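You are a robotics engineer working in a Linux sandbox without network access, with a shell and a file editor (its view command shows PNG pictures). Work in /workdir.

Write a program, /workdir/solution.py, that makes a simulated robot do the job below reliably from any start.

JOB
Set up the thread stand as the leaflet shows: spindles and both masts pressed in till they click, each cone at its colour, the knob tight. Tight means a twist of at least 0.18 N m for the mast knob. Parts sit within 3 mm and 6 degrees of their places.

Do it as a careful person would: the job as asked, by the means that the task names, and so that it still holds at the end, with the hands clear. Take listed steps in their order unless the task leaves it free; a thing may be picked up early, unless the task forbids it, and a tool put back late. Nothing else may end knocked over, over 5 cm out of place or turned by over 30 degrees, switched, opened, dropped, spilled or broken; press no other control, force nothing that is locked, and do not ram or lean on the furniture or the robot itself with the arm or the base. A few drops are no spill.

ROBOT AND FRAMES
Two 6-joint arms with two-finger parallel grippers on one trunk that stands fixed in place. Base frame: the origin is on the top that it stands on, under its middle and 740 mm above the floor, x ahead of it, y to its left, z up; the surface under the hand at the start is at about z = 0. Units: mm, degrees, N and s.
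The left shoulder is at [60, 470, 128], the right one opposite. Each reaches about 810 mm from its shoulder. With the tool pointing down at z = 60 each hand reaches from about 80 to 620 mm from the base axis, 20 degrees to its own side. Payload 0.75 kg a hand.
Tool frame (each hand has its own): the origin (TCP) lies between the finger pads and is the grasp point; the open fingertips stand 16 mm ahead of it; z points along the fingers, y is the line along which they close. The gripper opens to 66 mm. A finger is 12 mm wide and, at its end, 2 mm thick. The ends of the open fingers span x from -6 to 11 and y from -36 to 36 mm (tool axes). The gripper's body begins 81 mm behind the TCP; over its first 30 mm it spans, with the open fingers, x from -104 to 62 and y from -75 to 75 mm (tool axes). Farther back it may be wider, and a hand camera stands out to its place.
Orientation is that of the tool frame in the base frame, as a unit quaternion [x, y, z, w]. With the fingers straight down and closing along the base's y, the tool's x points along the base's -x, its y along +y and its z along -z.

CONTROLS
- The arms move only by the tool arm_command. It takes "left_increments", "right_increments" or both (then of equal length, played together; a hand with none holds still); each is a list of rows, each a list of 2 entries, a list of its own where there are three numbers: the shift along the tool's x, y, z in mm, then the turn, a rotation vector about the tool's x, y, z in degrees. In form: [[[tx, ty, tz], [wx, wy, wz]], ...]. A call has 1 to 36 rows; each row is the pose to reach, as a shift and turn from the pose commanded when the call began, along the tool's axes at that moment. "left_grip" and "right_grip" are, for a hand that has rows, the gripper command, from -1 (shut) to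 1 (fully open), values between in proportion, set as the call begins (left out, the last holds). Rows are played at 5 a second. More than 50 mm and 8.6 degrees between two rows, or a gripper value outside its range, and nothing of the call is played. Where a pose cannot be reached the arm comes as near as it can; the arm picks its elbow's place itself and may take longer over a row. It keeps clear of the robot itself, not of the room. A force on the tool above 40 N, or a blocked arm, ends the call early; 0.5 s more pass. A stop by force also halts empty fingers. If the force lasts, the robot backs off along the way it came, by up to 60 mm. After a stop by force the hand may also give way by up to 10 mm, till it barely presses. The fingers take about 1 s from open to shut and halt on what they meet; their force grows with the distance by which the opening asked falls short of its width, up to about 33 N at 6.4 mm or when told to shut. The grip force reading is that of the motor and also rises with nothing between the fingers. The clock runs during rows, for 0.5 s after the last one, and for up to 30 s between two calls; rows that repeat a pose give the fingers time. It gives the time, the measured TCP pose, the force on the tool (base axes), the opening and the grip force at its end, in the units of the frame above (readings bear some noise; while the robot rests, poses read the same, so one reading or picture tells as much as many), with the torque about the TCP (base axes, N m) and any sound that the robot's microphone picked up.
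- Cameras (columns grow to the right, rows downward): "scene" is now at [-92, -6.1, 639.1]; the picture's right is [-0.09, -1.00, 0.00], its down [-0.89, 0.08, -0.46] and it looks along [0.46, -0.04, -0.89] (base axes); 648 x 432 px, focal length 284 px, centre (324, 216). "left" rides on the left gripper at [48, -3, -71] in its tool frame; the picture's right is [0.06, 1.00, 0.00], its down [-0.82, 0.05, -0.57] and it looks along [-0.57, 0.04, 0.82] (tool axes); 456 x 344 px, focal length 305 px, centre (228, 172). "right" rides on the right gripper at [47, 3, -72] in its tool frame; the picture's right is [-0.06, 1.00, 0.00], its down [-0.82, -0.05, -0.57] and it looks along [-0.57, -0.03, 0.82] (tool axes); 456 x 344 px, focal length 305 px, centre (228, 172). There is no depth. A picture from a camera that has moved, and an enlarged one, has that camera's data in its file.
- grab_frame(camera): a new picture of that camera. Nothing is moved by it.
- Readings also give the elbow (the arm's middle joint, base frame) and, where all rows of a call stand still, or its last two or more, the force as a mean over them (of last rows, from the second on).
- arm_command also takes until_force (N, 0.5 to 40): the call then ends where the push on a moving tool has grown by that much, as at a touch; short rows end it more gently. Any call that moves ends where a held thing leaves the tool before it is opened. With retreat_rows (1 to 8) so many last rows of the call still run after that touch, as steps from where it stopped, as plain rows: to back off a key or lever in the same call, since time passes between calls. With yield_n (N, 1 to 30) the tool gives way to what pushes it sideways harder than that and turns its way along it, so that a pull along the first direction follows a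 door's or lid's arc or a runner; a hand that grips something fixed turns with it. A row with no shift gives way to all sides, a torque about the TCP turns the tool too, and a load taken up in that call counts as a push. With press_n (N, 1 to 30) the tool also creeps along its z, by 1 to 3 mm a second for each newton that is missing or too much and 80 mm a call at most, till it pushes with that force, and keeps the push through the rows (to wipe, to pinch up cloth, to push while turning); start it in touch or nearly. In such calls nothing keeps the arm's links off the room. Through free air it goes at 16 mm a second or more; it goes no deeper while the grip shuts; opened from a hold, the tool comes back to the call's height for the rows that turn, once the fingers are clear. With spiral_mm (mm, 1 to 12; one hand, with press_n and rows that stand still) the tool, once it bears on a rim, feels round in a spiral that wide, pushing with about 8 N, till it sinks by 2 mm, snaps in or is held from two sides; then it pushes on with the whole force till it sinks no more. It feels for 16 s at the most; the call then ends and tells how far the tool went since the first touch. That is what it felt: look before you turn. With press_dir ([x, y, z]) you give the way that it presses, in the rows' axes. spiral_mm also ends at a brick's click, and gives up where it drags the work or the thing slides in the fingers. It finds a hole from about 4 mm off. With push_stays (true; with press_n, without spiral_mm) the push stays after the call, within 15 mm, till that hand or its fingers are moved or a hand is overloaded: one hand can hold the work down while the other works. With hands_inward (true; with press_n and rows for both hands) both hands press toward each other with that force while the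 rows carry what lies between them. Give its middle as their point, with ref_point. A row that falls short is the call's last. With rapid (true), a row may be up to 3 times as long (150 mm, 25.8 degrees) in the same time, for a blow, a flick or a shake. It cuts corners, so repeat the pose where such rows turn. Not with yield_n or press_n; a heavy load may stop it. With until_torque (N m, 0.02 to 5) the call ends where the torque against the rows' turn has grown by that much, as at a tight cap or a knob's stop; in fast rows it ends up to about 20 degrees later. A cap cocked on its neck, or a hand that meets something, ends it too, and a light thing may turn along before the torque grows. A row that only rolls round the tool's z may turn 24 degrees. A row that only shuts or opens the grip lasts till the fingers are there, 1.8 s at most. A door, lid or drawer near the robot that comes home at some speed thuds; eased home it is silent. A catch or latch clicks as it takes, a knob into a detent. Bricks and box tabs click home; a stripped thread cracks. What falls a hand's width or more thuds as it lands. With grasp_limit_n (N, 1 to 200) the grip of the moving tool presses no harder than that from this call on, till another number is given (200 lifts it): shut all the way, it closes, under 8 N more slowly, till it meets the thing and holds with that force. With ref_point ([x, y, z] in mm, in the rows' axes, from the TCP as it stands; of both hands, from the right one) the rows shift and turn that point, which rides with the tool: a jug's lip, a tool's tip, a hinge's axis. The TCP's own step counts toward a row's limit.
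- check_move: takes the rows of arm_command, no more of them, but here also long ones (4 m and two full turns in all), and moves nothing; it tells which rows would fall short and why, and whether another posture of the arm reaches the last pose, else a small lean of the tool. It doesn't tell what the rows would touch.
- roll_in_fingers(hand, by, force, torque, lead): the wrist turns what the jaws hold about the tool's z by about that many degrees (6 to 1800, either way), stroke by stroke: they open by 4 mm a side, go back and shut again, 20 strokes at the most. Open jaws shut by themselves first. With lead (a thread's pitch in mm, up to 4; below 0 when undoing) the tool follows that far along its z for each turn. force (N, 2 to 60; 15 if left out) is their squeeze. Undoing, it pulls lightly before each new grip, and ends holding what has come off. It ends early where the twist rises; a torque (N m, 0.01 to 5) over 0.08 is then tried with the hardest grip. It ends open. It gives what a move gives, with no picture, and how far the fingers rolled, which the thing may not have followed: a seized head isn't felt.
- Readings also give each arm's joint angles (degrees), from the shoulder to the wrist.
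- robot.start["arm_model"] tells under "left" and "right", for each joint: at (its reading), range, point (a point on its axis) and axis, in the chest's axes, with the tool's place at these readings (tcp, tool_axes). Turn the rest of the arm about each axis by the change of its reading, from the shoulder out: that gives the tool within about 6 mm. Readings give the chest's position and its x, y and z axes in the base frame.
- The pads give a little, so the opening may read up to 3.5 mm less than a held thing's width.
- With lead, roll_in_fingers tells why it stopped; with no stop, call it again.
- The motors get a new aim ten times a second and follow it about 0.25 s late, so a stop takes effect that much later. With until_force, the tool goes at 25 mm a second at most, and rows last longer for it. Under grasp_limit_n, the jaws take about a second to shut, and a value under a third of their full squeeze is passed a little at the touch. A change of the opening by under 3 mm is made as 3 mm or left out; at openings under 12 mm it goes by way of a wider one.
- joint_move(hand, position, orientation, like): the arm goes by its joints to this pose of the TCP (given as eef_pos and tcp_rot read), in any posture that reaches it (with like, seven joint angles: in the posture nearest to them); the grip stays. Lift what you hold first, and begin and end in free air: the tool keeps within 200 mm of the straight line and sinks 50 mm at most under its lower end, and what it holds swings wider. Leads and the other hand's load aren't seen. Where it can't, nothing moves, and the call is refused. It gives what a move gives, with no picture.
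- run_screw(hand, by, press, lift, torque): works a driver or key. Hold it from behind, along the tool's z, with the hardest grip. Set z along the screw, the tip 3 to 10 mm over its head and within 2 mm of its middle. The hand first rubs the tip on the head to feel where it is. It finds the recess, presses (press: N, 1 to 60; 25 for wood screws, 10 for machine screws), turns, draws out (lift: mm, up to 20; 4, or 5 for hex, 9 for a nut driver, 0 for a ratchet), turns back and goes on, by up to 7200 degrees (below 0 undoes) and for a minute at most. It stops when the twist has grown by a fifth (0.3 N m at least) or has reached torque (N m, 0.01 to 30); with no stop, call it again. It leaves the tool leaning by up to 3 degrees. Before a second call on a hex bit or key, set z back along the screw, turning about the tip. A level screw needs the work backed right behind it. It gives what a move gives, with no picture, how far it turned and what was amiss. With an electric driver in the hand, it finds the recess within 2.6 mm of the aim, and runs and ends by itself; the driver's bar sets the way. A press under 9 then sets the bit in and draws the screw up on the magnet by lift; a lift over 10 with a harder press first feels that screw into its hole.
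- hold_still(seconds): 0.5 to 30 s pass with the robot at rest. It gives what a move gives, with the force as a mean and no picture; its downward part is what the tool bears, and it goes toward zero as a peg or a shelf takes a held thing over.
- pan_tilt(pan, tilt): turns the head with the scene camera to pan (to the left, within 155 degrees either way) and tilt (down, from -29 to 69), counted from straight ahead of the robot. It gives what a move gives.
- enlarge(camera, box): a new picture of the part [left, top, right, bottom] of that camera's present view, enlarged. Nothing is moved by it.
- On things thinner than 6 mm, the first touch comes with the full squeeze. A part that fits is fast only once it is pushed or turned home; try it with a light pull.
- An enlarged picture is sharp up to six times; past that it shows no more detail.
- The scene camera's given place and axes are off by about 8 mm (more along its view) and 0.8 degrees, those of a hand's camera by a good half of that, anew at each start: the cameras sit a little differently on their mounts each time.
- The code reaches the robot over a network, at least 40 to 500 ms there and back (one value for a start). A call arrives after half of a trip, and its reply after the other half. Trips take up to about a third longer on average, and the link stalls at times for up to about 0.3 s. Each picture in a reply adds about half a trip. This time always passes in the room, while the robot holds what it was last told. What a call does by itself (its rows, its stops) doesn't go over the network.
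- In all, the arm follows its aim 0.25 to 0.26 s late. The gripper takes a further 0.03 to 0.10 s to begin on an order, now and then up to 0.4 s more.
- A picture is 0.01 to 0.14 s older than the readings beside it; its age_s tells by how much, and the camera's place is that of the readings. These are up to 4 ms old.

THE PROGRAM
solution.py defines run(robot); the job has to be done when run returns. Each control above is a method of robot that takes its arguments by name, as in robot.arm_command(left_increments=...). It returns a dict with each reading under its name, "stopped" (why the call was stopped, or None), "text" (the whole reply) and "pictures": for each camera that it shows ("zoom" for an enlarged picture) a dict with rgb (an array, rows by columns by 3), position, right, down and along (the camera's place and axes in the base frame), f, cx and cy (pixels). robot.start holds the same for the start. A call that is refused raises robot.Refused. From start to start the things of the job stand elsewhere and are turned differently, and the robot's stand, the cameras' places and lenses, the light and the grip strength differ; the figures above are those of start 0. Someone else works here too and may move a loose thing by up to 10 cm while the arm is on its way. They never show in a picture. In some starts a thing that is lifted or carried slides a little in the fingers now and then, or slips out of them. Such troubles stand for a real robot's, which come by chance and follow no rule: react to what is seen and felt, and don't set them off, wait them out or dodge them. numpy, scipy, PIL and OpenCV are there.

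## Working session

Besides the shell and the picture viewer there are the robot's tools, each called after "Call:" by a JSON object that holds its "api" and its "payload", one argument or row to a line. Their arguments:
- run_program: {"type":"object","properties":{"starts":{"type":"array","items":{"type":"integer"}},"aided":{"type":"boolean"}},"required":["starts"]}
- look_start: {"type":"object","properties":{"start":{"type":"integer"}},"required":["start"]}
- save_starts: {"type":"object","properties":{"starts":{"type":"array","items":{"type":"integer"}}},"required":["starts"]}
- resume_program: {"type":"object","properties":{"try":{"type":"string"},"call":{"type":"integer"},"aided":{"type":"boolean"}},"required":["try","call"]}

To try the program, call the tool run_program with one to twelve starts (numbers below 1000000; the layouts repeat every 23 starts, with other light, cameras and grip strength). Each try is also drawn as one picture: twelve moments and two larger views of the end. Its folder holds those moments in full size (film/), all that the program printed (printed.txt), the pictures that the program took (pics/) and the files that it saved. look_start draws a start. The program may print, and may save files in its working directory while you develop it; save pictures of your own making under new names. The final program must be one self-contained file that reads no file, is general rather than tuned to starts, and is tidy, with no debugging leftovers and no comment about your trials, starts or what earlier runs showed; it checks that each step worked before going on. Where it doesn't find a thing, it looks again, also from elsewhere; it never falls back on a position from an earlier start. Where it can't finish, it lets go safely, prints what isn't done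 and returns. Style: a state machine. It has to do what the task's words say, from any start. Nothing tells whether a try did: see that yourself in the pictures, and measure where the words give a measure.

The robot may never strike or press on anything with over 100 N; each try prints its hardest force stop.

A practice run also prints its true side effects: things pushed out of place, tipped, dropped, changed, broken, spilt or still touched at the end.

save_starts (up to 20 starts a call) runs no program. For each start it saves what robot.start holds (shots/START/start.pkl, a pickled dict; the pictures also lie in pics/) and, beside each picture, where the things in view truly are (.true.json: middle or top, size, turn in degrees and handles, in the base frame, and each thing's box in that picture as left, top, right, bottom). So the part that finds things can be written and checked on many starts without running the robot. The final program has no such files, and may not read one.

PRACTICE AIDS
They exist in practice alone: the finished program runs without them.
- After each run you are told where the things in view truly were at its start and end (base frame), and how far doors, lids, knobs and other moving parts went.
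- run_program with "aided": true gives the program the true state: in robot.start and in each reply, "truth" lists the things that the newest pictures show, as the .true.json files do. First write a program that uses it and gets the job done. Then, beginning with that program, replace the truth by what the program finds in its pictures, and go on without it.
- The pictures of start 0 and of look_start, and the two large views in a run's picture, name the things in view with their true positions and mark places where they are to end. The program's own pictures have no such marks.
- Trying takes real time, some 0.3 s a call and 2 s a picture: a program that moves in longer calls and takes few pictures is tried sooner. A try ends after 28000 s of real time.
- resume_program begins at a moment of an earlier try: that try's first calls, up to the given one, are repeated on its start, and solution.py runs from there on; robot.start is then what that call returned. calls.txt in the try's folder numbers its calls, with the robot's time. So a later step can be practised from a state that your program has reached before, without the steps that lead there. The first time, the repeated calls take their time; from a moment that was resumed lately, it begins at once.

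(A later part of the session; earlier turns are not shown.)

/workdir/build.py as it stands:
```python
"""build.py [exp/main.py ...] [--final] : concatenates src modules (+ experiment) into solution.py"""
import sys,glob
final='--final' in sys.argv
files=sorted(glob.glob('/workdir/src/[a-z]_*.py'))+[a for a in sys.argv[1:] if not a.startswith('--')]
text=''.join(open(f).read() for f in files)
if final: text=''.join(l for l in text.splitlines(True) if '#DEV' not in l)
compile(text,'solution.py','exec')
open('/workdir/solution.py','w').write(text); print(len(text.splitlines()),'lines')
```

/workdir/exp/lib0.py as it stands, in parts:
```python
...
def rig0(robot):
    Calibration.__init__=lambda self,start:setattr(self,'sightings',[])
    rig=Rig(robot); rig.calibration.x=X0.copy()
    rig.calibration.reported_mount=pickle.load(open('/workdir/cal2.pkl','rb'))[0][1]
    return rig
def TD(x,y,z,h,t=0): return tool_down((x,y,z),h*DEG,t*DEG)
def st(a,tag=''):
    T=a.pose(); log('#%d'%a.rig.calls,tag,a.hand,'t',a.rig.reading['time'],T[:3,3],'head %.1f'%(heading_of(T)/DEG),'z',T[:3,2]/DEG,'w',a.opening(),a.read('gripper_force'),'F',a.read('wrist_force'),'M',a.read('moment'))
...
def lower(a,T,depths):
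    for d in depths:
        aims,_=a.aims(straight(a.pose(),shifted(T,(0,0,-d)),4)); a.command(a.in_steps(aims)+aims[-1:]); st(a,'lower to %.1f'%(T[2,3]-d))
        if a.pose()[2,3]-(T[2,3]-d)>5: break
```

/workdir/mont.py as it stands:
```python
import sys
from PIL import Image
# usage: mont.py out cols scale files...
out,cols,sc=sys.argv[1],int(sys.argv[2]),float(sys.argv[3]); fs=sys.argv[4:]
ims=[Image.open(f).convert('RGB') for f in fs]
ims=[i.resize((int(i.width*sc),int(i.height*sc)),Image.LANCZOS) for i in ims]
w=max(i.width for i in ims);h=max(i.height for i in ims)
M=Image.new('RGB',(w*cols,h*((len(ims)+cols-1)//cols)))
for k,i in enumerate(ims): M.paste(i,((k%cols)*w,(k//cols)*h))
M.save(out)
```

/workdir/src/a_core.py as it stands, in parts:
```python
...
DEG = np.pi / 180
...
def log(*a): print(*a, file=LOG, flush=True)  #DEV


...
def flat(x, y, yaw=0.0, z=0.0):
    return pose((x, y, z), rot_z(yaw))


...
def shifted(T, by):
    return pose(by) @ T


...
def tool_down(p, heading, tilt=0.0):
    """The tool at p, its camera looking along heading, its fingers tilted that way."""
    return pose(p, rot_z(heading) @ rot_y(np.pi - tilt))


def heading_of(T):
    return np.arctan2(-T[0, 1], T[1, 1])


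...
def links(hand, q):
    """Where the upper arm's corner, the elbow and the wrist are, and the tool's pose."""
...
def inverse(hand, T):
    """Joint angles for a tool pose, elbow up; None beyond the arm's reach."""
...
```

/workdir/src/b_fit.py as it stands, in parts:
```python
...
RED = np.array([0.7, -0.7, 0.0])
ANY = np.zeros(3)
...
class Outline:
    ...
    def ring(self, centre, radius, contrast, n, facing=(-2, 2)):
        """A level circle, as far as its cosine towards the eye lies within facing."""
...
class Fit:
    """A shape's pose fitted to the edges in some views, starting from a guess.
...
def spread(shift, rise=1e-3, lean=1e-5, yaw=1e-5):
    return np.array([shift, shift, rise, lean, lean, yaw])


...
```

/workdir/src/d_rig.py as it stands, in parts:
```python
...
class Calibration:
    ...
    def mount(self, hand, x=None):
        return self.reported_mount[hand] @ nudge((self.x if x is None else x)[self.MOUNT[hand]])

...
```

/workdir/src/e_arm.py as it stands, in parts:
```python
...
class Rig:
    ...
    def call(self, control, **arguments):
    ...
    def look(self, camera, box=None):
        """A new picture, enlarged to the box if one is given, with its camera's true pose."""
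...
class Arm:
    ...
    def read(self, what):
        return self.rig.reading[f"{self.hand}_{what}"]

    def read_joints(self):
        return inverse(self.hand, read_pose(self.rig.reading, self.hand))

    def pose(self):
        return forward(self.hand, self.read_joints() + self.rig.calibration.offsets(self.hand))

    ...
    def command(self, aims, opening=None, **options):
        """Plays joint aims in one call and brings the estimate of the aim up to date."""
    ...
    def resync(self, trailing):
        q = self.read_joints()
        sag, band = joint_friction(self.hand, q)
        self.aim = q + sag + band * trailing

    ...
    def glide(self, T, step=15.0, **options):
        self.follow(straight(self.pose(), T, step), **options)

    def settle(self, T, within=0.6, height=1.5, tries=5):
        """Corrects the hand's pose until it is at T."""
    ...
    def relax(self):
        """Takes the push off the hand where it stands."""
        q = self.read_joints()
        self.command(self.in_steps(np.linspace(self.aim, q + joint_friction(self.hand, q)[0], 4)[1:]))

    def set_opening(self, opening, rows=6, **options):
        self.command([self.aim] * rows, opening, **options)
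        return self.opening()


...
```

Call:
{"api": "resume_program", "payload": {
  "try": "016_start0",
  "call": 231
}}

```text
start 0: the program ran to its end; ended at 459 s after 58 calls; force stops 0; side effects: mast knob is still touched; picture: runs/017_start0/film.png
truly, at the start (base frame, mm): thread stand base middle [294.0, -5.0, 20.0], turned -90.0 degrees; cone holder middle [444.0, -402.0, 16.0], turned 111.0 degrees; overlock cone middle [271.0, 283.0, 48.0], turned -175.0 degrees; cone holder middle [156.0, -182.0, 16.0], turned -148.0 degrees; overlock cone middle [40.0, 164.0, 48.0], turned -158.0 degrees; cone holder middle [509.0, -138.0, 16.0], turned 128.0 degrees; overlock cone middle [347.0, 401.0, 48.0], turned -19.0 degrees; cone holder middle [261.0, -520.0, 16.0], turned 113.0 degrees; overlock cone middle [163.0, 339.0, 48.0], turned -9.0 degrees; thread guide bar middle [175.0, 41.0, 7.0], turned 85.0 degrees; spindle middle [370.0, -265.0, 59.0], turned -100.0 degrees; spindle middle [363.0, -302.0, 59.0], turned -100.0 degrees; spindle middle [356.0, -340.0, 59.0], turned -100.0 degrees; spindle middle [349.0, -377.0, 59.0], turned -100.0 degrees; lower mast middle [342.0, -416.0, 83.0], turned -100.0 degrees; mast extension middle [240.0, -306.0, 58.0], turned -77.0 degrees
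truly, at the end (base frame, mm): thread stand base middle [276.0, -38.0, 20.0], turned -84.0 degrees; cone holder middle [444.0, -402.0, 16.0], turned 111.0 degrees; overlock cone middle [271.0, 283.0, 48.0], turned -175.0 degrees; cone holder middle [156.0, -182.0, 16.0], turned -148.0 degrees; overlock cone middle [40.0, 164.0, 48.0], turned -158.0 degrees; cone holder middle [509.0, -138.0, 16.0], turned 128.0 degrees; overlock cone middle [347.0, 401.0, 48.0], turned -19.0 degrees; cone holder middle [261.0, -520.0, 16.0], turned 113.0 degrees; overlock cone middle [163.0, 339.0, 48.0], turned -9.0 degrees; thread guide bar middle [280.0, -37.0, 248.0], turned 96.0 degrees; spindle middle [286.0, -97.0, 56.0], turned -115.0 degrees; spindle middle [295.0, -182.0, 56.0], turned -112.0 degrees; spindle middle [357.0, -340.0, 59.0], turned -101.0 degrees; spindle middle [350.0, -377.0, 59.0], turned -101.0 degrees; lower mast middle [280.0, -37.0, 90.0], turned -84.0 degrees; mast extension middle [280.0, -37.0, 209.0], turned -84.0 degrees
```

```bash
cd /workdir; D=$(ls -d runs/*|tail -1); echo $D; grep -v -e settle -e ^left -e ^right -e ^chest -e "'stopped': None, 'stops" $D/log.txt; ls $D/pics/*.png | xargs -n1 basename | tr '\n' ' '; python3 mont.py view/m1.png 5 0.6 $(ls $D/pics/*.png | tail -n 15); tail -2 $D/calls.txt
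```

```text
runs/017_start0
#3 tenon right t 368.1 [276.07 -35.27 260.38] head 6.2 z [ -0.2   -0.41 -57.29] w 9.3 19.2 F [-2.0, -2.0, -0.1] M [0.07, 0.01, -0.01]
#5 ramp 15 right t 370.3 [274.98 -35.77 260.1 ] head 6.1 z [ -0.19  -0.75 -57.29] w 9.3 18.3 F [-0.1, -1.1, 12.6] M [0.09, -0.09, 0.0]
      #6 arm_command ['heard: snap']
#6 more 6 right t 372.1 [275.27 -35.77 259.21] head 6.1 z [ -0.3   -0.87 -57.29] w 9.3 18.8 F [1.0, -1.8, 13.0] M [0.18, -0.07, 0.03]
      {'stopped': None, 'heard': 'snap', 'stops so far': '2, the hardest at 40 N'}
#8 open right t 375.7 [275.07 -34.57 258.48] head 6.2 z [ -0.42  -0.65 -57.29] w 49.8 0.1 F [1.3, 3.6, 2.7] M [-0.09, 0.01, -0.05]
#16 bar right t 391.6 [170.21  41.45  18.03] head 85.1 z [  0.06  -0.05 -57.3 ] w 23.1 33.2 F [-0.2, -2.3, 5.0] M [0.05, 0.07, -0.01]
in hand [ 0.21  0.7  18.37] [0.05 0.21 0.13] 0.6724137931034483
in hand [ 0.99  0.45 17.8 ] [0.04 0.11 0.09] 0.9655172413793104
#26  right t 409.5 [278.02 -36.   284.76] head 96.2 z [ -0.06  -0.11 -57.3 ] w 23.1 33.0 F [0.2, 0.3, 1.5] M [-0.11, 0.05, -0.03]
in hand [ 1.38  0.5  17.65] [ 0.05 -0.18 -0.04] 0.9655172413793104
#31 lower to 277.7 right t 413.5 [276.18 -34.11 277.89] head 96.2 z [  0.13   0.2  -57.3 ] w 23.1 33.3 F [3.7, 6.6, 2.1] M [-0.13, 0.04, -0.02]
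#32 lower to 271.7 right t 414.9 [276.16 -34.   272.6 ] head 96.4 z [  0.14   0.36 -57.29] w 23.1 33.3 F [3.4, 7.3, 2.9] M [-0.11, 0.02, 0.0]
#33 lower to 265.7 right t 416.2 [275.34 -35.5  271.1 ] head 96.3 z [  0.14   0.67 -57.29] w 23.1 32.7 F [1.4, 5.8, 5.1] M [-0.12, 0.1, 0.01]
#36 open right t 419.7 [274.75 -36.31 274.76] head 96.3 z [  0.28   1.16 -57.28] w 50.1 0.0 F [0.8, 2.6, 1.6] M [-0.13, 0.04, 0.02]
#48 knob right t 440.4 [ 165.42 -373.84   17.82] head 39.9 z [  0.06  -0.27 -57.3 ] w 28.2 33.2 F [0.2, 1.6, 5.3] M [-0.12, 0.14, 0.04]
#57  right t 458.5 [273.47 -36.24 287.35] head 60.2 z [ -0.21   0.   -57.3 ] w 28.2 33.2 F [-1.4, -3.3, -1.5] M [-0.04, -0.01, 0.03]
280_right.png 285_right.png 292_right.png 294_right.png 296_right.png 304_right.png 305_zoom.png 312_right.png 315_zoom.png 317_right.png 324_right.png 328_right.png 338_right.png 288 458.5 s arm_command
289 458.6 s grab_frame
```

View /workdir/view/m1.png

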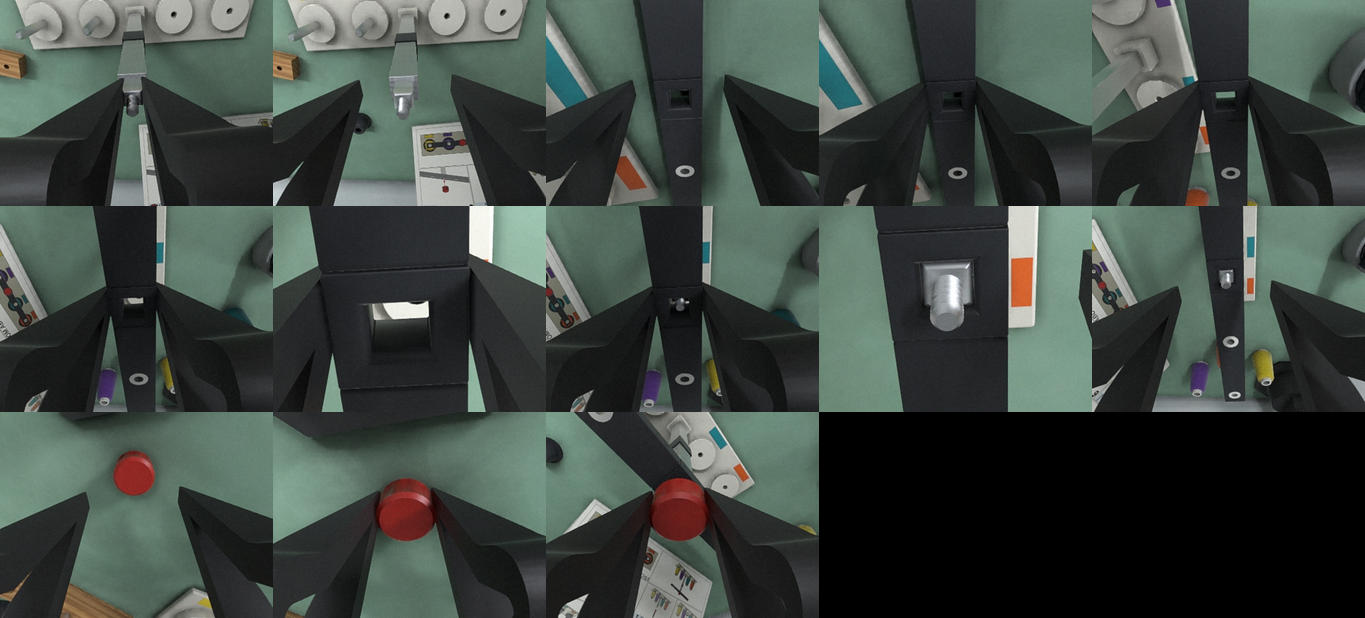

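```bash
cd /workdir
cat > exp/e9.py <<'E'
def run(robot):
    rig=rig0(robot); L,R=rig.arms['left'],rig.arms['right']
    B=flat(275.37,-36.09,-83.77*DEG)
    T=TD(B[0,3],B[1,3],286,60); R.settle(T)
    lower(R,T,(3,6,9)); rig.look('right',[152,80,304,195])
    for k in range(5):
        r=rig.call('roll_in_fingers',hand='right',by=720,force=15,torque=0.3,lead=1.0); R.resync(0); st(R,'rolled')
        log({k:v for k,v in r.items() if not k.startswith(('left','right_','chest','head p','text','pict','time'))})
        rig.look('right',[152,80,304,195])
E
python3 build.py exp/lib0.py exp/e9.py
```

```text
721 lines
```

Call:
{"api": "resume_program", "payload": {
  "try": "017_start0",
  "call": 289
}}

```text
start 0: the program ran to its end; ended at 670 s after 19 calls; force stops 0; side effects: none; picture: runs/018_start0/film.png
truly, at the start (base frame, mm): thread stand base middle [294.0, -5.0, 20.0], turned -90.0 degrees; cone holder middle [444.0, -402.0, 16.0], turned 111.0 degrees; overlock cone middle [271.0, 283.0, 48.0], turned -175.0 degrees; cone holder middle [156.0, -182.0, 16.0], turned -148.0 degrees; overlock cone middle [40.0, 164.0, 48.0], turned -158.0 degrees; cone holder middle [509.0, -138.0, 16.0], turned 128.0 degrees; overlock cone middle [347.0, 401.0, 48.0], turned -19.0 degrees; cone holder middle [261.0, -520.0, 16.0], turned 113.0 degrees; overlock cone middle [163.0, 339.0, 48.0], turned -9.0 degrees; thread guide bar middle [175.0, 41.0, 7.0], turned 85.0 degrees; spindle middle [370.0, -265.0, 59.0], turned -100.0 degrees; spindle middle [363.0, -302.0, 59.0], turned -100.0 degrees; spindle middle [356.0, -340.0, 59.0], turned -100.0 degrees; spindle middle [349.0, -377.0, 59.0], turned -100.0 degrees; lower mast middle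 [342.0, -416.0, 83.0], turned -100.0 degrees; mast extension middle [240.0, -306.0, 58.0], turned -77.0 degrees
truly, at the end (base frame, mm): thread stand base middle [289.0, -42.0, 20.0], turned -52.0 degrees; cone holder middle [444.0, -402.0, 16.0], turned 111.0 degrees; overlock cone middle [271.0, 283.0, 48.0], turned -175.0 degrees; cone holder middle [156.0, -182.0, 16.0], turned -148.0 degrees; overlock cone middle [40.0, 164.0, 48.0], turned -158.0 degrees; cone holder middle [509.0, -138.0, 16.0], turned 128.0 degrees; overlock cone middle [347.0, 401.0, 48.0], turned -19.0 degrees; cone holder middle [261.0, -520.0, 16.0], turned 113.0 degrees; overlock cone middle [163.0, 339.0, 48.0], turned -9.0 degrees; thread guide bar middle [292.0, -40.0, 248.0], turned 123.0 degrees; spindle middle [329.0, -88.0, 56.0], turned -83.0 degrees; spindle middle [381.0, -155.0, 56.0], turned -80.0 degrees; spindle middle [357.0, -340.0, 59.0], turned -101.0 degrees; spindle middle [350.0, -377.0, 59.0], turned -101.0 degrees; lower mast middle [292.0, -40.0, 90.0], turned -52.0 degrees; mast extension middle [292.0, -40.0, 209.0], turned -52.0 degrees
```

```bash
cd /workdir; D=$(ls -d runs/*|tail -1); echo $D; grep -v -e settle -e ^left -e ^right -e ^chest -e "'stopped': None, 'stops" $D/log.txt; python3 mont.py view/m1.png 6 0.5 $(ls $D/pics/*.png | tail -n 6); tail -2 $D/calls.txt
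```

```text
runs/018_start0
#6 lower to 283.0 right t 465.5 [275.41 -35.62 282.29] head 60.1 z [  0.01  -0.15 -57.3 ] w 28.2 32.5 F [-0.8, -0.4, -2.8] M [0.07, -0.08, -0.04]
#7 lower to 280.0 right t 466.4 [275.25 -36.12 281.79] head 60.1 z [ -0.04  -0.05 -57.3 ] w 28.2 33.2 F [2.0, 6.8, 4.5] M [-0.09, 0.03, -0.06]
#8 lower to 277.0 right t 467.6 [275.19 -36.22 280.59] head 60.0 z [  0.02   0.1  -57.3 ] w 28.2 32.9 F [2.4, 5.5, 2.9] M [-0.12, 0.06, -0.03]
      #10 roll_in_fingers ['fingers rolled: 223.0', 'strokes: 4', 'stopped: the grip shut on nothing']
#10 rolled right t 554.6 [274.05 -29.89 220.95] head -89.9 z [ -1.1   -1.17 -57.27] w 16.8 15.1 F [1.6, 3.2, 4.4] M [0.0, -0.01, 0.12]
{'stopped': 'the grip shut on nothing', 'stops so far': '2, the hardest at 40 N', 'fingers rolled': 223.0, 'strokes': 4}
      #12 roll_in_fingers ['fingers rolled: 0.0', 'strokes: 0', 'stopped: the grip shut on nothing']
#12 rolled right t 572.0 [276.04 -28.27 220.37] head -66.5 z [ -0.17  -1.03 -57.29] w 17.1 13.2 F [3.3, 2.5, 2.0] M [0.03, -0.15, -0.2]
{'stopped': 'the grip shut on nothing', 'stops so far': '2, the hardest at 40 N', 'fingers rolled': 0.0, 'strokes': 0}
      #14 roll_in_fingers ['fingers rolled: 38.0', 'strokes: 2', 'stopped: the twist at the wrist rose to the torque asked for']
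#14 rolled right t 642.1 [276.83 -24.34 219.39] head -57.6 z [  2.07  -1.31 -57.24] w 65.4 0.1 F [-1.3, -3.5, -2.1] M [0.12, -0.02, 0.01]
{'stopped': 'the twist at the wrist rose to the torque asked for', 'stops so far': '2, the hardest at 40 N', 'fingers rolled': 38.0, 'strokes': 2}
      #16 roll_in_fingers ['fingers rolled: 0.0', 'strokes: 2', 'stopped: the twist at the wrist rose to the torque asked for']
#16 rolled right t 657.4 [278.01 -25.04 219.47] head -58.1 z [  1.44  -1.48 -57.26] w 27.0 0.1 F [1.3, 2.7, 2.2] M [-0.11, 0.03, 0.02]
{'stopped': 'the twist at the wrist rose to the torque asked for', 'stops so far': '2, the hardest at 40 N', 'fingers rolled': 0.0, 'strokes': 2}
      #18 roll_in_fingers ['fingers rolled: 0.0', 'strokes: 2', 'stopped: the twist at the wrist rose to the torque asked for']
#18 rolled right t 669.8 [277.98 -25.15 222.88] head -58.6 z [  1.26  -1.78 -57.25] w 27.0 0.0 F [1.3, 3.2, 1.5] M [-0.14, 0.01, 0.01]
{'stopped': 'the twist at the wrist rose to the torque asked for', 'stops so far': '2, the hardest at 40 N', 'fingers rolled': 0.0, 'strokes': 2}
307 669.8 s roll_in_fingers
308 669.9 s enlarge
```

View /workdir/view/m1.png

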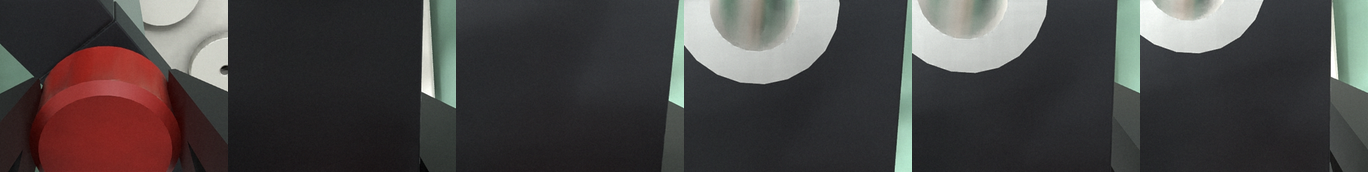

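View /workdir/runs/018_start0/film.png

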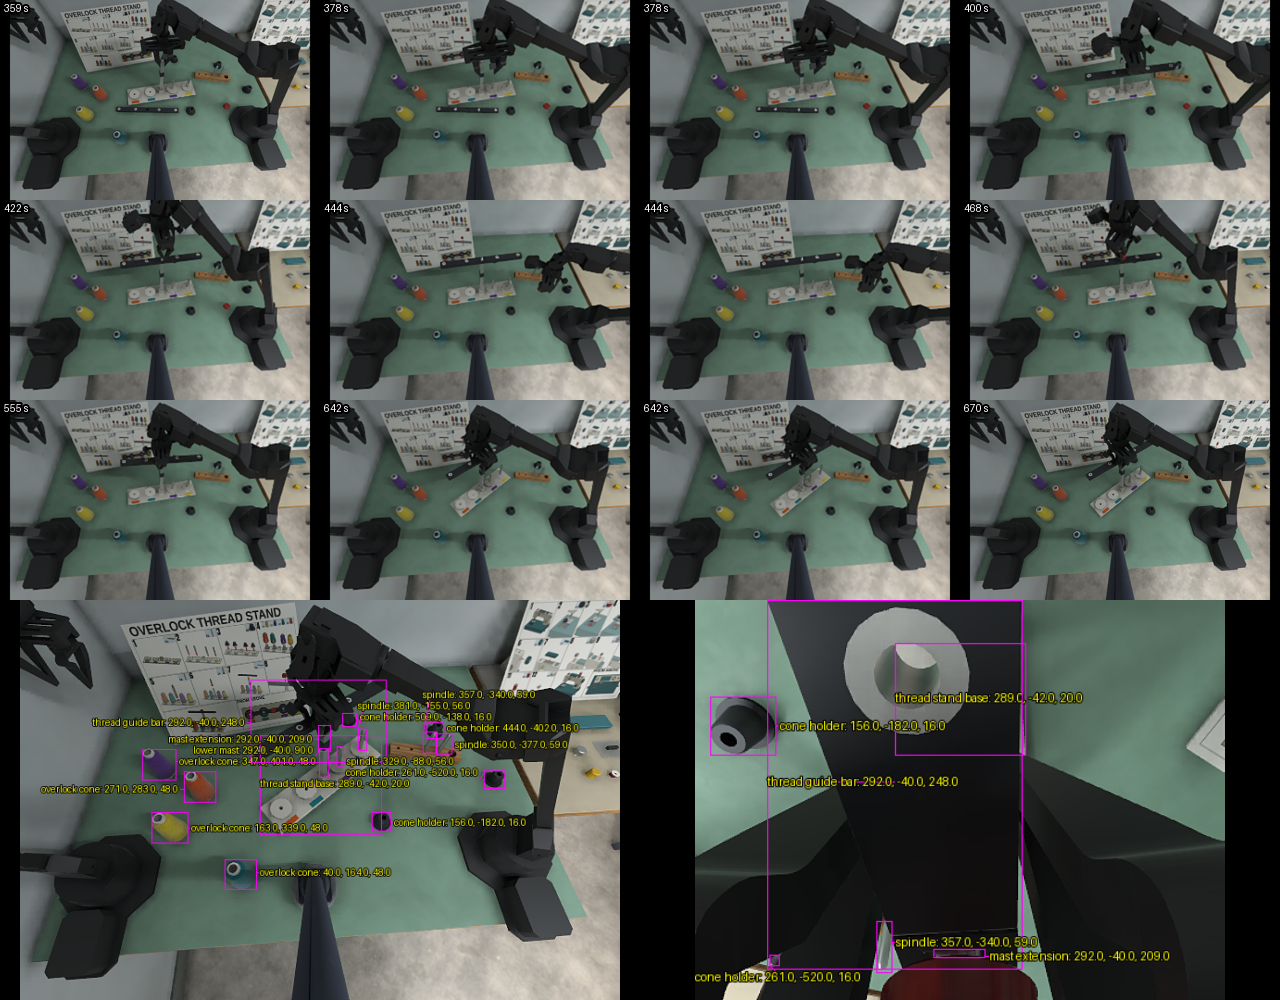

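```bash
cd /workdir; cat > exp/e9.py <<'E'
def knob(o):
    o.ring((0,0,16),15,RED,32,(-2,-.1));o.ring((0,0,.7),15,RED,32,(.2,2));o.ring((0,0,18),13.06,ANY,32)
def roll(a,to,step=23,**k):
    n=int(abs(to*DEG-a.aim[5])/(step*DEG))+1; end=a.aim.copy(); end[5]=to*DEG; q0=a.read_joints()[5]; 
    r=a.command(list(np.linspace(a.aim,end,n+1)[1:]),**k)
    if r['stopped']: a.aim[5]=a.read_joints()[5]
    st(a,'roll %.0f lag %.2f'%((a.read_joints()[5]-q0)/DEG,(a.aim[5]-a.read_joints()[5])/DEG)); return r
def run(robot):
    rig=rig0(robot); L,R=rig.arms['left'],rig.arms['right']
    B=flat(275.37,-36.09,-83.77*DEG)
    T=TD(B[0,3],B[1,3],286,60); R.settle(T); roll(R,-150); T=pose(T[:3,3],tool_down((0,0,0),heading_of(R.pose()))[:3,:3]); R.settle(T)
    lower(R,T,(3,6,9))
    for k in range(16):
        r=roll(R,150,12,until_torque=.15)
        if r['stopped']: break
        if k==0: R.relax()
        R.set_opening(42,3); roll(R,-150); R.settle(pose([T[0,3],T[1,3],277],T[:3,:3]),1,2,3)
        v=rig.look('right'); f=Fit([v],knob,flat(B[0,3],B[1,3],0,260),spread(2,5)); log('knob',f.pose[:3,3],f.quality)
        R.set_opening(0,4)
    for k in range(8): roll(R,R.aim[5]/DEG+1.5,1)
    for k in range(3): roll(R,R.aim[5]/DEG+5,2)
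    R.relax(); R.set_opening(42,3)
    v=rig.look('right'); f=Fit([v],knob,flat(B[0,3],B[1,3],0,260),spread(2,5)); log('knob',f.pose[:3,3],f.quality)
E
python3 build.py exp/lib0.py exp/e9.py
```

```text
735 lines
```

Call:
{"api": "resume_program", "payload": {
  "try": "017_start0",
  "call": 289
}}

```text
start 0: the program ran to its end; ended at 555 s after 61 calls; force stops 0; side effects: none; picture: runs/019_start0/film.png
truly, at the start (base frame, mm): thread stand base middle [294.0, -5.0, 20.0], turned -90.0 degrees; cone holder middle [444.0, -402.0, 16.0], turned 111.0 degrees; overlock cone middle [271.0, 283.0, 48.0], turned -175.0 degrees; cone holder middle [156.0, -182.0, 16.0], turned -148.0 degrees; overlock cone middle [40.0, 164.0, 48.0], turned -158.0 degrees; cone holder middle [509.0, -138.0, 16.0], turned 128.0 degrees; overlock cone middle [347.0, 401.0, 48.0], turned -19.0 degrees; cone holder middle [261.0, -520.0, 16.0], turned 113.0 degrees; overlock cone middle [163.0, 339.0, 48.0], turned -9.0 degrees; thread guide bar middle [175.0, 41.0, 7.0], turned 85.0 degrees; spindle middle [370.0, -265.0, 59.0], turned -100.0 degrees; spindle middle [363.0, -302.0, 59.0], turned -100.0 degrees; spindle middle [356.0, -340.0, 59.0], turned -100.0 degrees; spindle middle [349.0, -377.0, 59.0], turned -100.0 degrees; lower mast middle [342.0, -416.0, 83.0], turned -100.0 degrees; mast extension middle [240.0, -306.0, 58.0], turned -77.0 degrees
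truly, at the end (base frame, mm): thread stand base middle [276.0, -38.0, 20.0], turned -84.0 degrees; cone holder middle [444.0, -402.0, 16.0], turned 111.0 degrees; overlock cone middle [271.0, 283.0, 48.0], turned -175.0 degrees; cone holder middle [156.0, -182.0, 16.0], turned -148.0 degrees; overlock cone middle [40.0, 164.0, 48.0], turned -158.0 degrees; overlock cone middle [347.0, 401.0, 48.0], turned -19.0 degrees; cone holder middle [261.0, -520.0, 16.0], turned 113.0 degrees; overlock cone middle [163.0, 339.0, 48.0], turned -9.0 degrees; thread guide bar middle [280.0, -37.0, 248.0], turned 92.0 degrees; spindle middle [286.0, -97.0, 56.0], turned -115.0 degrees; spindle middle [295.0, -182.0, 56.0], turned -112.0 degrees; spindle middle [357.0, -340.0, 59.0], turned -101.0 degrees; spindle middle [350.0, -377.0, 59.0], turned -101.0 degrees; lower mast middle [279.0, -37.0, 90.0], turned -84.0 degrees; mast extension middle [279.0, -37.0, 209.0], turned -84.0 degrees; mast knob middle [279.0, -37.0, 267.0], turned 141.0 degrees
```

```bash
cd /workdir; D=$(ls -d runs/*|tail -1); echo $D; grep -v -e settle -e ^left -e ^right -e ^chest -e "'stopped': None, 'stops" -e "roll -" $D/log.txt | sed 's/z \[[^]]*\]//'; python3 mont.py view/m1.png 6 0.5 $(ls $D/pics/*.png | tail -n 6); tail -2 $D/calls.txt
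```

```text
runs/019_start0
#12 lower to 283.0 right t 474.3 [274.74 -35.11 278.4 ] head -144.6  w 27.9 33.0 F [2.7, 3.2, 6.3] M [-0.26, 0.09, 0.01]
#13 lower to 280.0 right t 475.4 [274.79 -36.01 278.2 ] head -144.7  w 27.9 33.2 F [1.2, 3.3, 2.9] M [-0.26, 0.02, 0.04]
#14 lower to 277.0 right t 476.4 [274.64 -36.22 278.1 ] head -144.8  w 27.9 32.6 F [3.1, 6.2, 10.8] M [-0.37, 0.04, 0.04]
#15 roll 299 lag 0.64 right t 482.0 [274.37 -36.22 277.39] head -83.5  w 27.9 33.3 F [-1.5, -0.4, -8.5] M [0.07, -0.32, 0.04]
knob [274.05 -36.31 260.23] 0.8225806451612904
#24 roll 299 lag 0.44 right t 499.6 [272.29 -34.93 275.91] head -83.4  w 27.9 33.4 F [0.4, 3.3, -8.1] M [0.06, -0.13, 0.12]
knob [273.9  -36.52 259.16] 0.8688524590163934
#31 roll 299 lag 0.38 right t 514.1 [274.61 -34.61 274.91] head -83.7  w 28.2 33.1 F [1.1, 1.4, 11.0] M [-0.11, 0.17, 0.06]
knob [274.   -36.22 258.36] 0.8709677419354839
#39 roll 299 lag 0.89 right t 529.8 [274.49 -35.11 276.23] head -83.2  w 28.8 32.7 F [-4.7, -4.3, 0.7] M [0.26, 0.11, 0.02]
knob [273.74 -36.56 257.57] 0.9166666666666666
      #47 arm_command ['stopped in row 3 (right hand): the torque grew by the amount asked; the commanded pose is now the measured one']
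#47 roll 7 lag 0.00 right t 541.1 [277.79 -33.38 271.64] head -151.9  w 27.9 32.9 F [2.2, 3.7, 9.6] M [-0.07, 0.12, -0.05]
#48 roll 0 lag 1.18 right t 542.0 [278.   -33.28 271.83] head -152.2  w 27.9 32.3 F [1.7, 4.4, 9.3] M [-0.11, 0.08, 0.04]
#49 roll 1 lag 1.27 right t 543.0 [278.   -33.28 271.83] head -153.6  w 27.9 33.3 F [-1.5, -2.9, -1.1] M [-0.01, 0.0, 0.08]
#50 roll 2 lag 1.12 right t 544.0 [278.07 -33.18 271.84] head -155.3  w 27.9 32.5 F [-0.5, -1.2, 0.1] M [0.17, -0.01, 0.07]
#51 roll 2 lag 1.10 right t 545.0 [278.07 -33.28 271.84] head -156.8  w 27.9 32.8 F [-2.3, -6.4, -2.5] M [0.23, -0.02, 0.12]
#52 roll 1 lag 1.57 right t 546.0 [278.08 -33.38 271.84] head -157.8  w 27.9 32.9 F [2.4, 3.1, 10.0] M [0.09, 0.11, 0.12]
#53 roll 2 lag 1.10 right t 547.0 [278.08 -33.48 271.84] head -159.8  w 27.9 33.2 F [-1.8, -5.1, -2.7] M [0.12, 0.05, 0.1]
#54 roll 1 lag 2.02 right t 547.9 [278.09 -33.58 271.83] head -160.4  w 27.9 32.8 F [1.9, 2.6, 8.5] M [0.14, 0.12, 0.29]
#55 roll 1 lag 2.84 right t 548.9 [278.08 -33.58 271.84] head -161.1  w 27.9 33.1 F [3.0, 2.7, 9.3] M [0.16, 0.11, 0.46]
#56 roll 5 lag 2.53 right t 550.1 [277.91 -33.98 271.64] head -166.4  w 28.2 32.4 F [-1.7, -6.5, -0.8] M [0.37, 0.06, 0.42]
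#57 roll 5 lag 2.96 right t 551.2 [278.1  -34.28 271.64] head -171.0  w 28.2 32.8 F [-0.5, -7.4, -1.2] M [0.43, 0.0, 0.47]
#58 roll 5 lag 2.50 right t 552.5 [278.29 -34.78 271.75] head -176.5  w 28.2 33.3 F [-3.4, -11.0, -10.4] M [0.48, -0.1, 0.43]
knob [273.47 -36.06 257.77] 0.8333333333333334
349 555.1 s arm_command
350 555.1 s grab_frame
```

```bash
cd /workdir; python3 - <<'E'
s=open('exp/e9.py').read()
i=s.index('    T=TD(B[0,3],B[1,3],286,60)')
s=s[:i]+'''    T=TD(274.3,-36.3,279,100)
    R.glide(pose(T[:3,3]+[0,0,4],R.pose()[:3,:3]),5); roll(R,-20); T=pose(T[:3,3],tool_down((0,0,0),heading_of(R.pose()))[:3,:3]); R.settle(T)
    def side():
        rig.look('left'); rig.look('left',[190,143,266,200])
    P=tool_down((0,0,0),-50*DEG,55*DEG); M=P@rig.calibration.mount('left')
    S=shifted(P,np.array([275,-36,257])-(M[:3,3]+M[:3,2]*260)); log(S[:3,3],inverse('left',S)/DEG,links('left',inverse('left',S))[0])
    rig.look('scene',[300,110,408,182])
    R.set_opening(0,4); st(R,'grip')
    for k in range(10): roll(R,R.aim[5]/DEG+1.5,1)
    for k in range(4): roll(R,R.aim[5]/DEG+15,4)
    R.relax(); R.set_opening(42,3)
    v=rig.look('right'); f=Fit([v],knob,flat(B[0,3],B[1,3],0,260),spread(2,5)); log('knob',f.pose[:3,3],f.quality)
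    R.glide(TD(240,-90,292,heading_of(R.pose())/DEG),8)
    P=tool_down((0,0,0),70*DEG,50*DEG); M=P@rig.calibration.mount('right')
    S=shifted(P,np.array([275,-36,257])-(M[:3,3]+M[:3,2]*170)+[-40,0,0]); R.glide(TD(170,-150,300,70),15); R.glide(S,15); rig.look('right'); rig.look('right',[240,110,392,225])
'''
open('exp/e10.py','w').write(s)
E
python3 build.py exp/lib0.py exp/e10.py
```

```text
737 lines
```

Call:
{"api": "resume_program", "payload": {
  "try": "019_start0",
  "call": 350
}}

```text
start 0: the program ran to its end; ended at 596 s after 28 calls; force stops 0; side effects: none; picture: runs/020_start0/film.png
truly, at the start (base frame, mm): thread stand base middle [294.0, -5.0, 20.0], turned -90.0 degrees; cone holder middle [444.0, -402.0, 16.0], turned 111.0 degrees; overlock cone middle [271.0, 283.0, 48.0], turned -175.0 degrees; cone holder middle [156.0, -182.0, 16.0], turned -148.0 degrees; overlock cone middle [40.0, 164.0, 48.0], turned -158.0 degrees; cone holder middle [509.0, -138.0, 16.0], turned 128.0 degrees; overlock cone middle [347.0, 401.0, 48.0], turned -19.0 degrees; cone holder middle [261.0, -520.0, 16.0], turned 113.0 degrees; overlock cone middle [163.0, 339.0, 48.0], turned -9.0 degrees; thread guide bar middle [175.0, 41.0, 7.0], turned 85.0 degrees; spindle middle [370.0, -265.0, 59.0], turned -100.0 degrees; spindle middle [363.0, -302.0, 59.0], turned -100.0 degrees; spindle middle [356.0, -340.0, 59.0], turned -100.0 degrees; spindle middle [349.0, -377.0, 59.0], turned -100.0 degrees; lower mast middle [342.0, -416.0, 83.0], turned -100.0 degrees; mast extension middle [240.0, -306.0, 58.0], turned -77.0 degrees
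truly, at the end (base frame, mm): thread stand base middle [276.0, -38.0, 20.0], turned -84.0 degrees; cone holder middle [444.0, -402.0, 16.0], turned 111.0 degrees; overlock cone middle [271.0, 283.0, 48.0], turned -175.0 degrees; cone holder middle [156.0, -182.0, 16.0], turned -148.0 degrees; overlock cone middle [40.0, 164.0, 48.0], turned -158.0 degrees; overlock cone middle [347.0, 401.0, 48.0], turned -19.0 degrees; cone holder middle [261.0, -520.0, 16.0], turned 113.0 degrees; overlock cone middle [163.0, 339.0, 48.0], turned -9.0 degrees; thread guide bar middle [279.0, -37.0, 248.0], turned 92.0 degrees; spindle middle [286.0, -97.0, 56.0], turned -115.0 degrees; spindle middle [295.0, -182.0, 56.0], turned -112.0 degrees; spindle middle [357.0, -340.0, 59.0], turned -101.0 degrees; spindle middle [350.0, -377.0, 59.0], turned -101.0 degrees; lower mast middle [279.0, -37.0, 90.0], turned -84.0 degrees; mast extension middle [279.0, -37.0, 209.0], turned -84.0 degrees; mast knob middle [279.0, -37.0, 267.0], turned 69.0 degrees
```

```bash
cd /workdir; D=$(ls -d runs/*|tail -1); echo $D; grep -v -e settle -e ^left -e ^right -e ^chest -e "'stopped': None, 'stops" -e "roll -" $D/log.txt | sed 's/z \[[^]]*\]//'; python3 mont.py view/m1.png 3 0.9 $(ls $D/pics/*.png | tail -n 3); tail -2 $D/calls.txt
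```

```text
runs/020_start0
#2 roll 98 lag 0.55 right t 558.4 [271.7  -37.56 290.86] head 86.6  w 42.0 0.1 F [-2.0, -4.2, -3.0] M [0.11, -0.03, -0.01]
[159.55  93.77 251.88] [-91.28 -19.12 121.54  51.64  43.57 -69.2 ] [ 62.2  568.26 411.44]
#6 grip right t 562.4 [274.35 -36.72 279.39] head 86.7  w 28.8 32.9 F [1.0, 3.7, 1.0] M [0.04, -0.2, -0.01]
#7 roll 1 lag 0.54 right t 563.4 [274.35 -36.82 279.39] head 85.7  w 28.8 32.7 F [2.2, 4.3, -0.3] M [0.01, -0.19, 0.03]
#8 roll 2 lag 0.50 right t 564.3 [274.34 -36.82 279.4 ] head 84.2  w 28.8 32.7 F [0.9, 4.6, -0.9] M [0.0, -0.25, 0.05]
#9 roll 1 lag 0.53 right t 565.3 [274.16 -37.12 279.4 ] head 82.7  w 28.8 33.0 F [0.7, 4.5, 0.2] M [0.0, -0.18, 0.03]
#10 roll 1 lag 0.55 right t 566.3 [274.06 -37.12 279.4 ] head 81.2  w 28.8 32.9 F [1.1, 4.3, 0.0] M [-0.04, -0.16, 0.06]
#11 roll 1 lag 0.61 right t 567.2 [274.16 -37.32 279.2 ] head 79.8  w 28.8 33.3 F [1.0, 4.6, 0.2] M [-0.04, -0.14, 0.05]
#12 roll 1 lag 0.63 right t 568.3 [274.06 -37.32 279.2 ] head 78.3  w 28.8 32.6 F [2.5, 5.1, 0.2] M [-0.06, -0.15, 0.03]
#13 roll 2 lag 0.50 right t 569.3 [274.07 -37.32 279.2 ] head 76.7  w 28.8 33.6 F [2.4, 5.6, -0.5] M [-0.12, -0.12, 0.06]
#14 roll 2 lag 0.43 right t 570.3 [273.96 -37.32 279.2 ] head 75.1  w 28.8 33.1 F [2.2, 5.9, -0.2] M [-0.08, -0.1, 0.06]
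#15 roll 2 lag 0.38 right t 571.2 [273.97 -37.32 279.2 ] head 73.6  w 28.8 33.5 F [1.2, 5.3, 0.0] M [-0.07, -0.13, 0.01]
#16 roll 1 lag 0.80 right t 572.2 [273.97 -37.32 279.2 ] head 72.5  w 28.8 33.2 F [1.2, 5.7, 0.2] M [-0.1, -0.15, 0.05]
#17 roll 15 lag 0.67 right t 573.6 [273.67 -37.23 279.2 ] head 57.4  w 28.8 32.9 F [2.8, 7.2, -0.6] M [-0.08, 0.06, 0.11]
#18 roll 15 lag 0.57 right t 575.0 [273.27 -36.93 279.2 ] head 42.4  w 28.8 32.9 F [1.5, 7.3, -0.8] M [-0.07, 0.07, 0.05]
#19 roll 15 lag 0.52 right t 576.4 [273.07 -36.83 279.21] head 27.3  w 28.8 33.2 F [1.7, 6.0, 0.3] M [-0.1, 0.05, 0.02]
#20 roll 15 lag 0.63 right t 577.7 [272.87 -36.63 279.21] head 12.5  w 28.8 32.8 F [-2.1, 0.4, -10.2] M [-0.03, -0.01, 0.07]
knob [274.42 -35.7  257.36] 0.8032786885245902
377 596.2 s grab_frame
378 596.4 s enlarge
```

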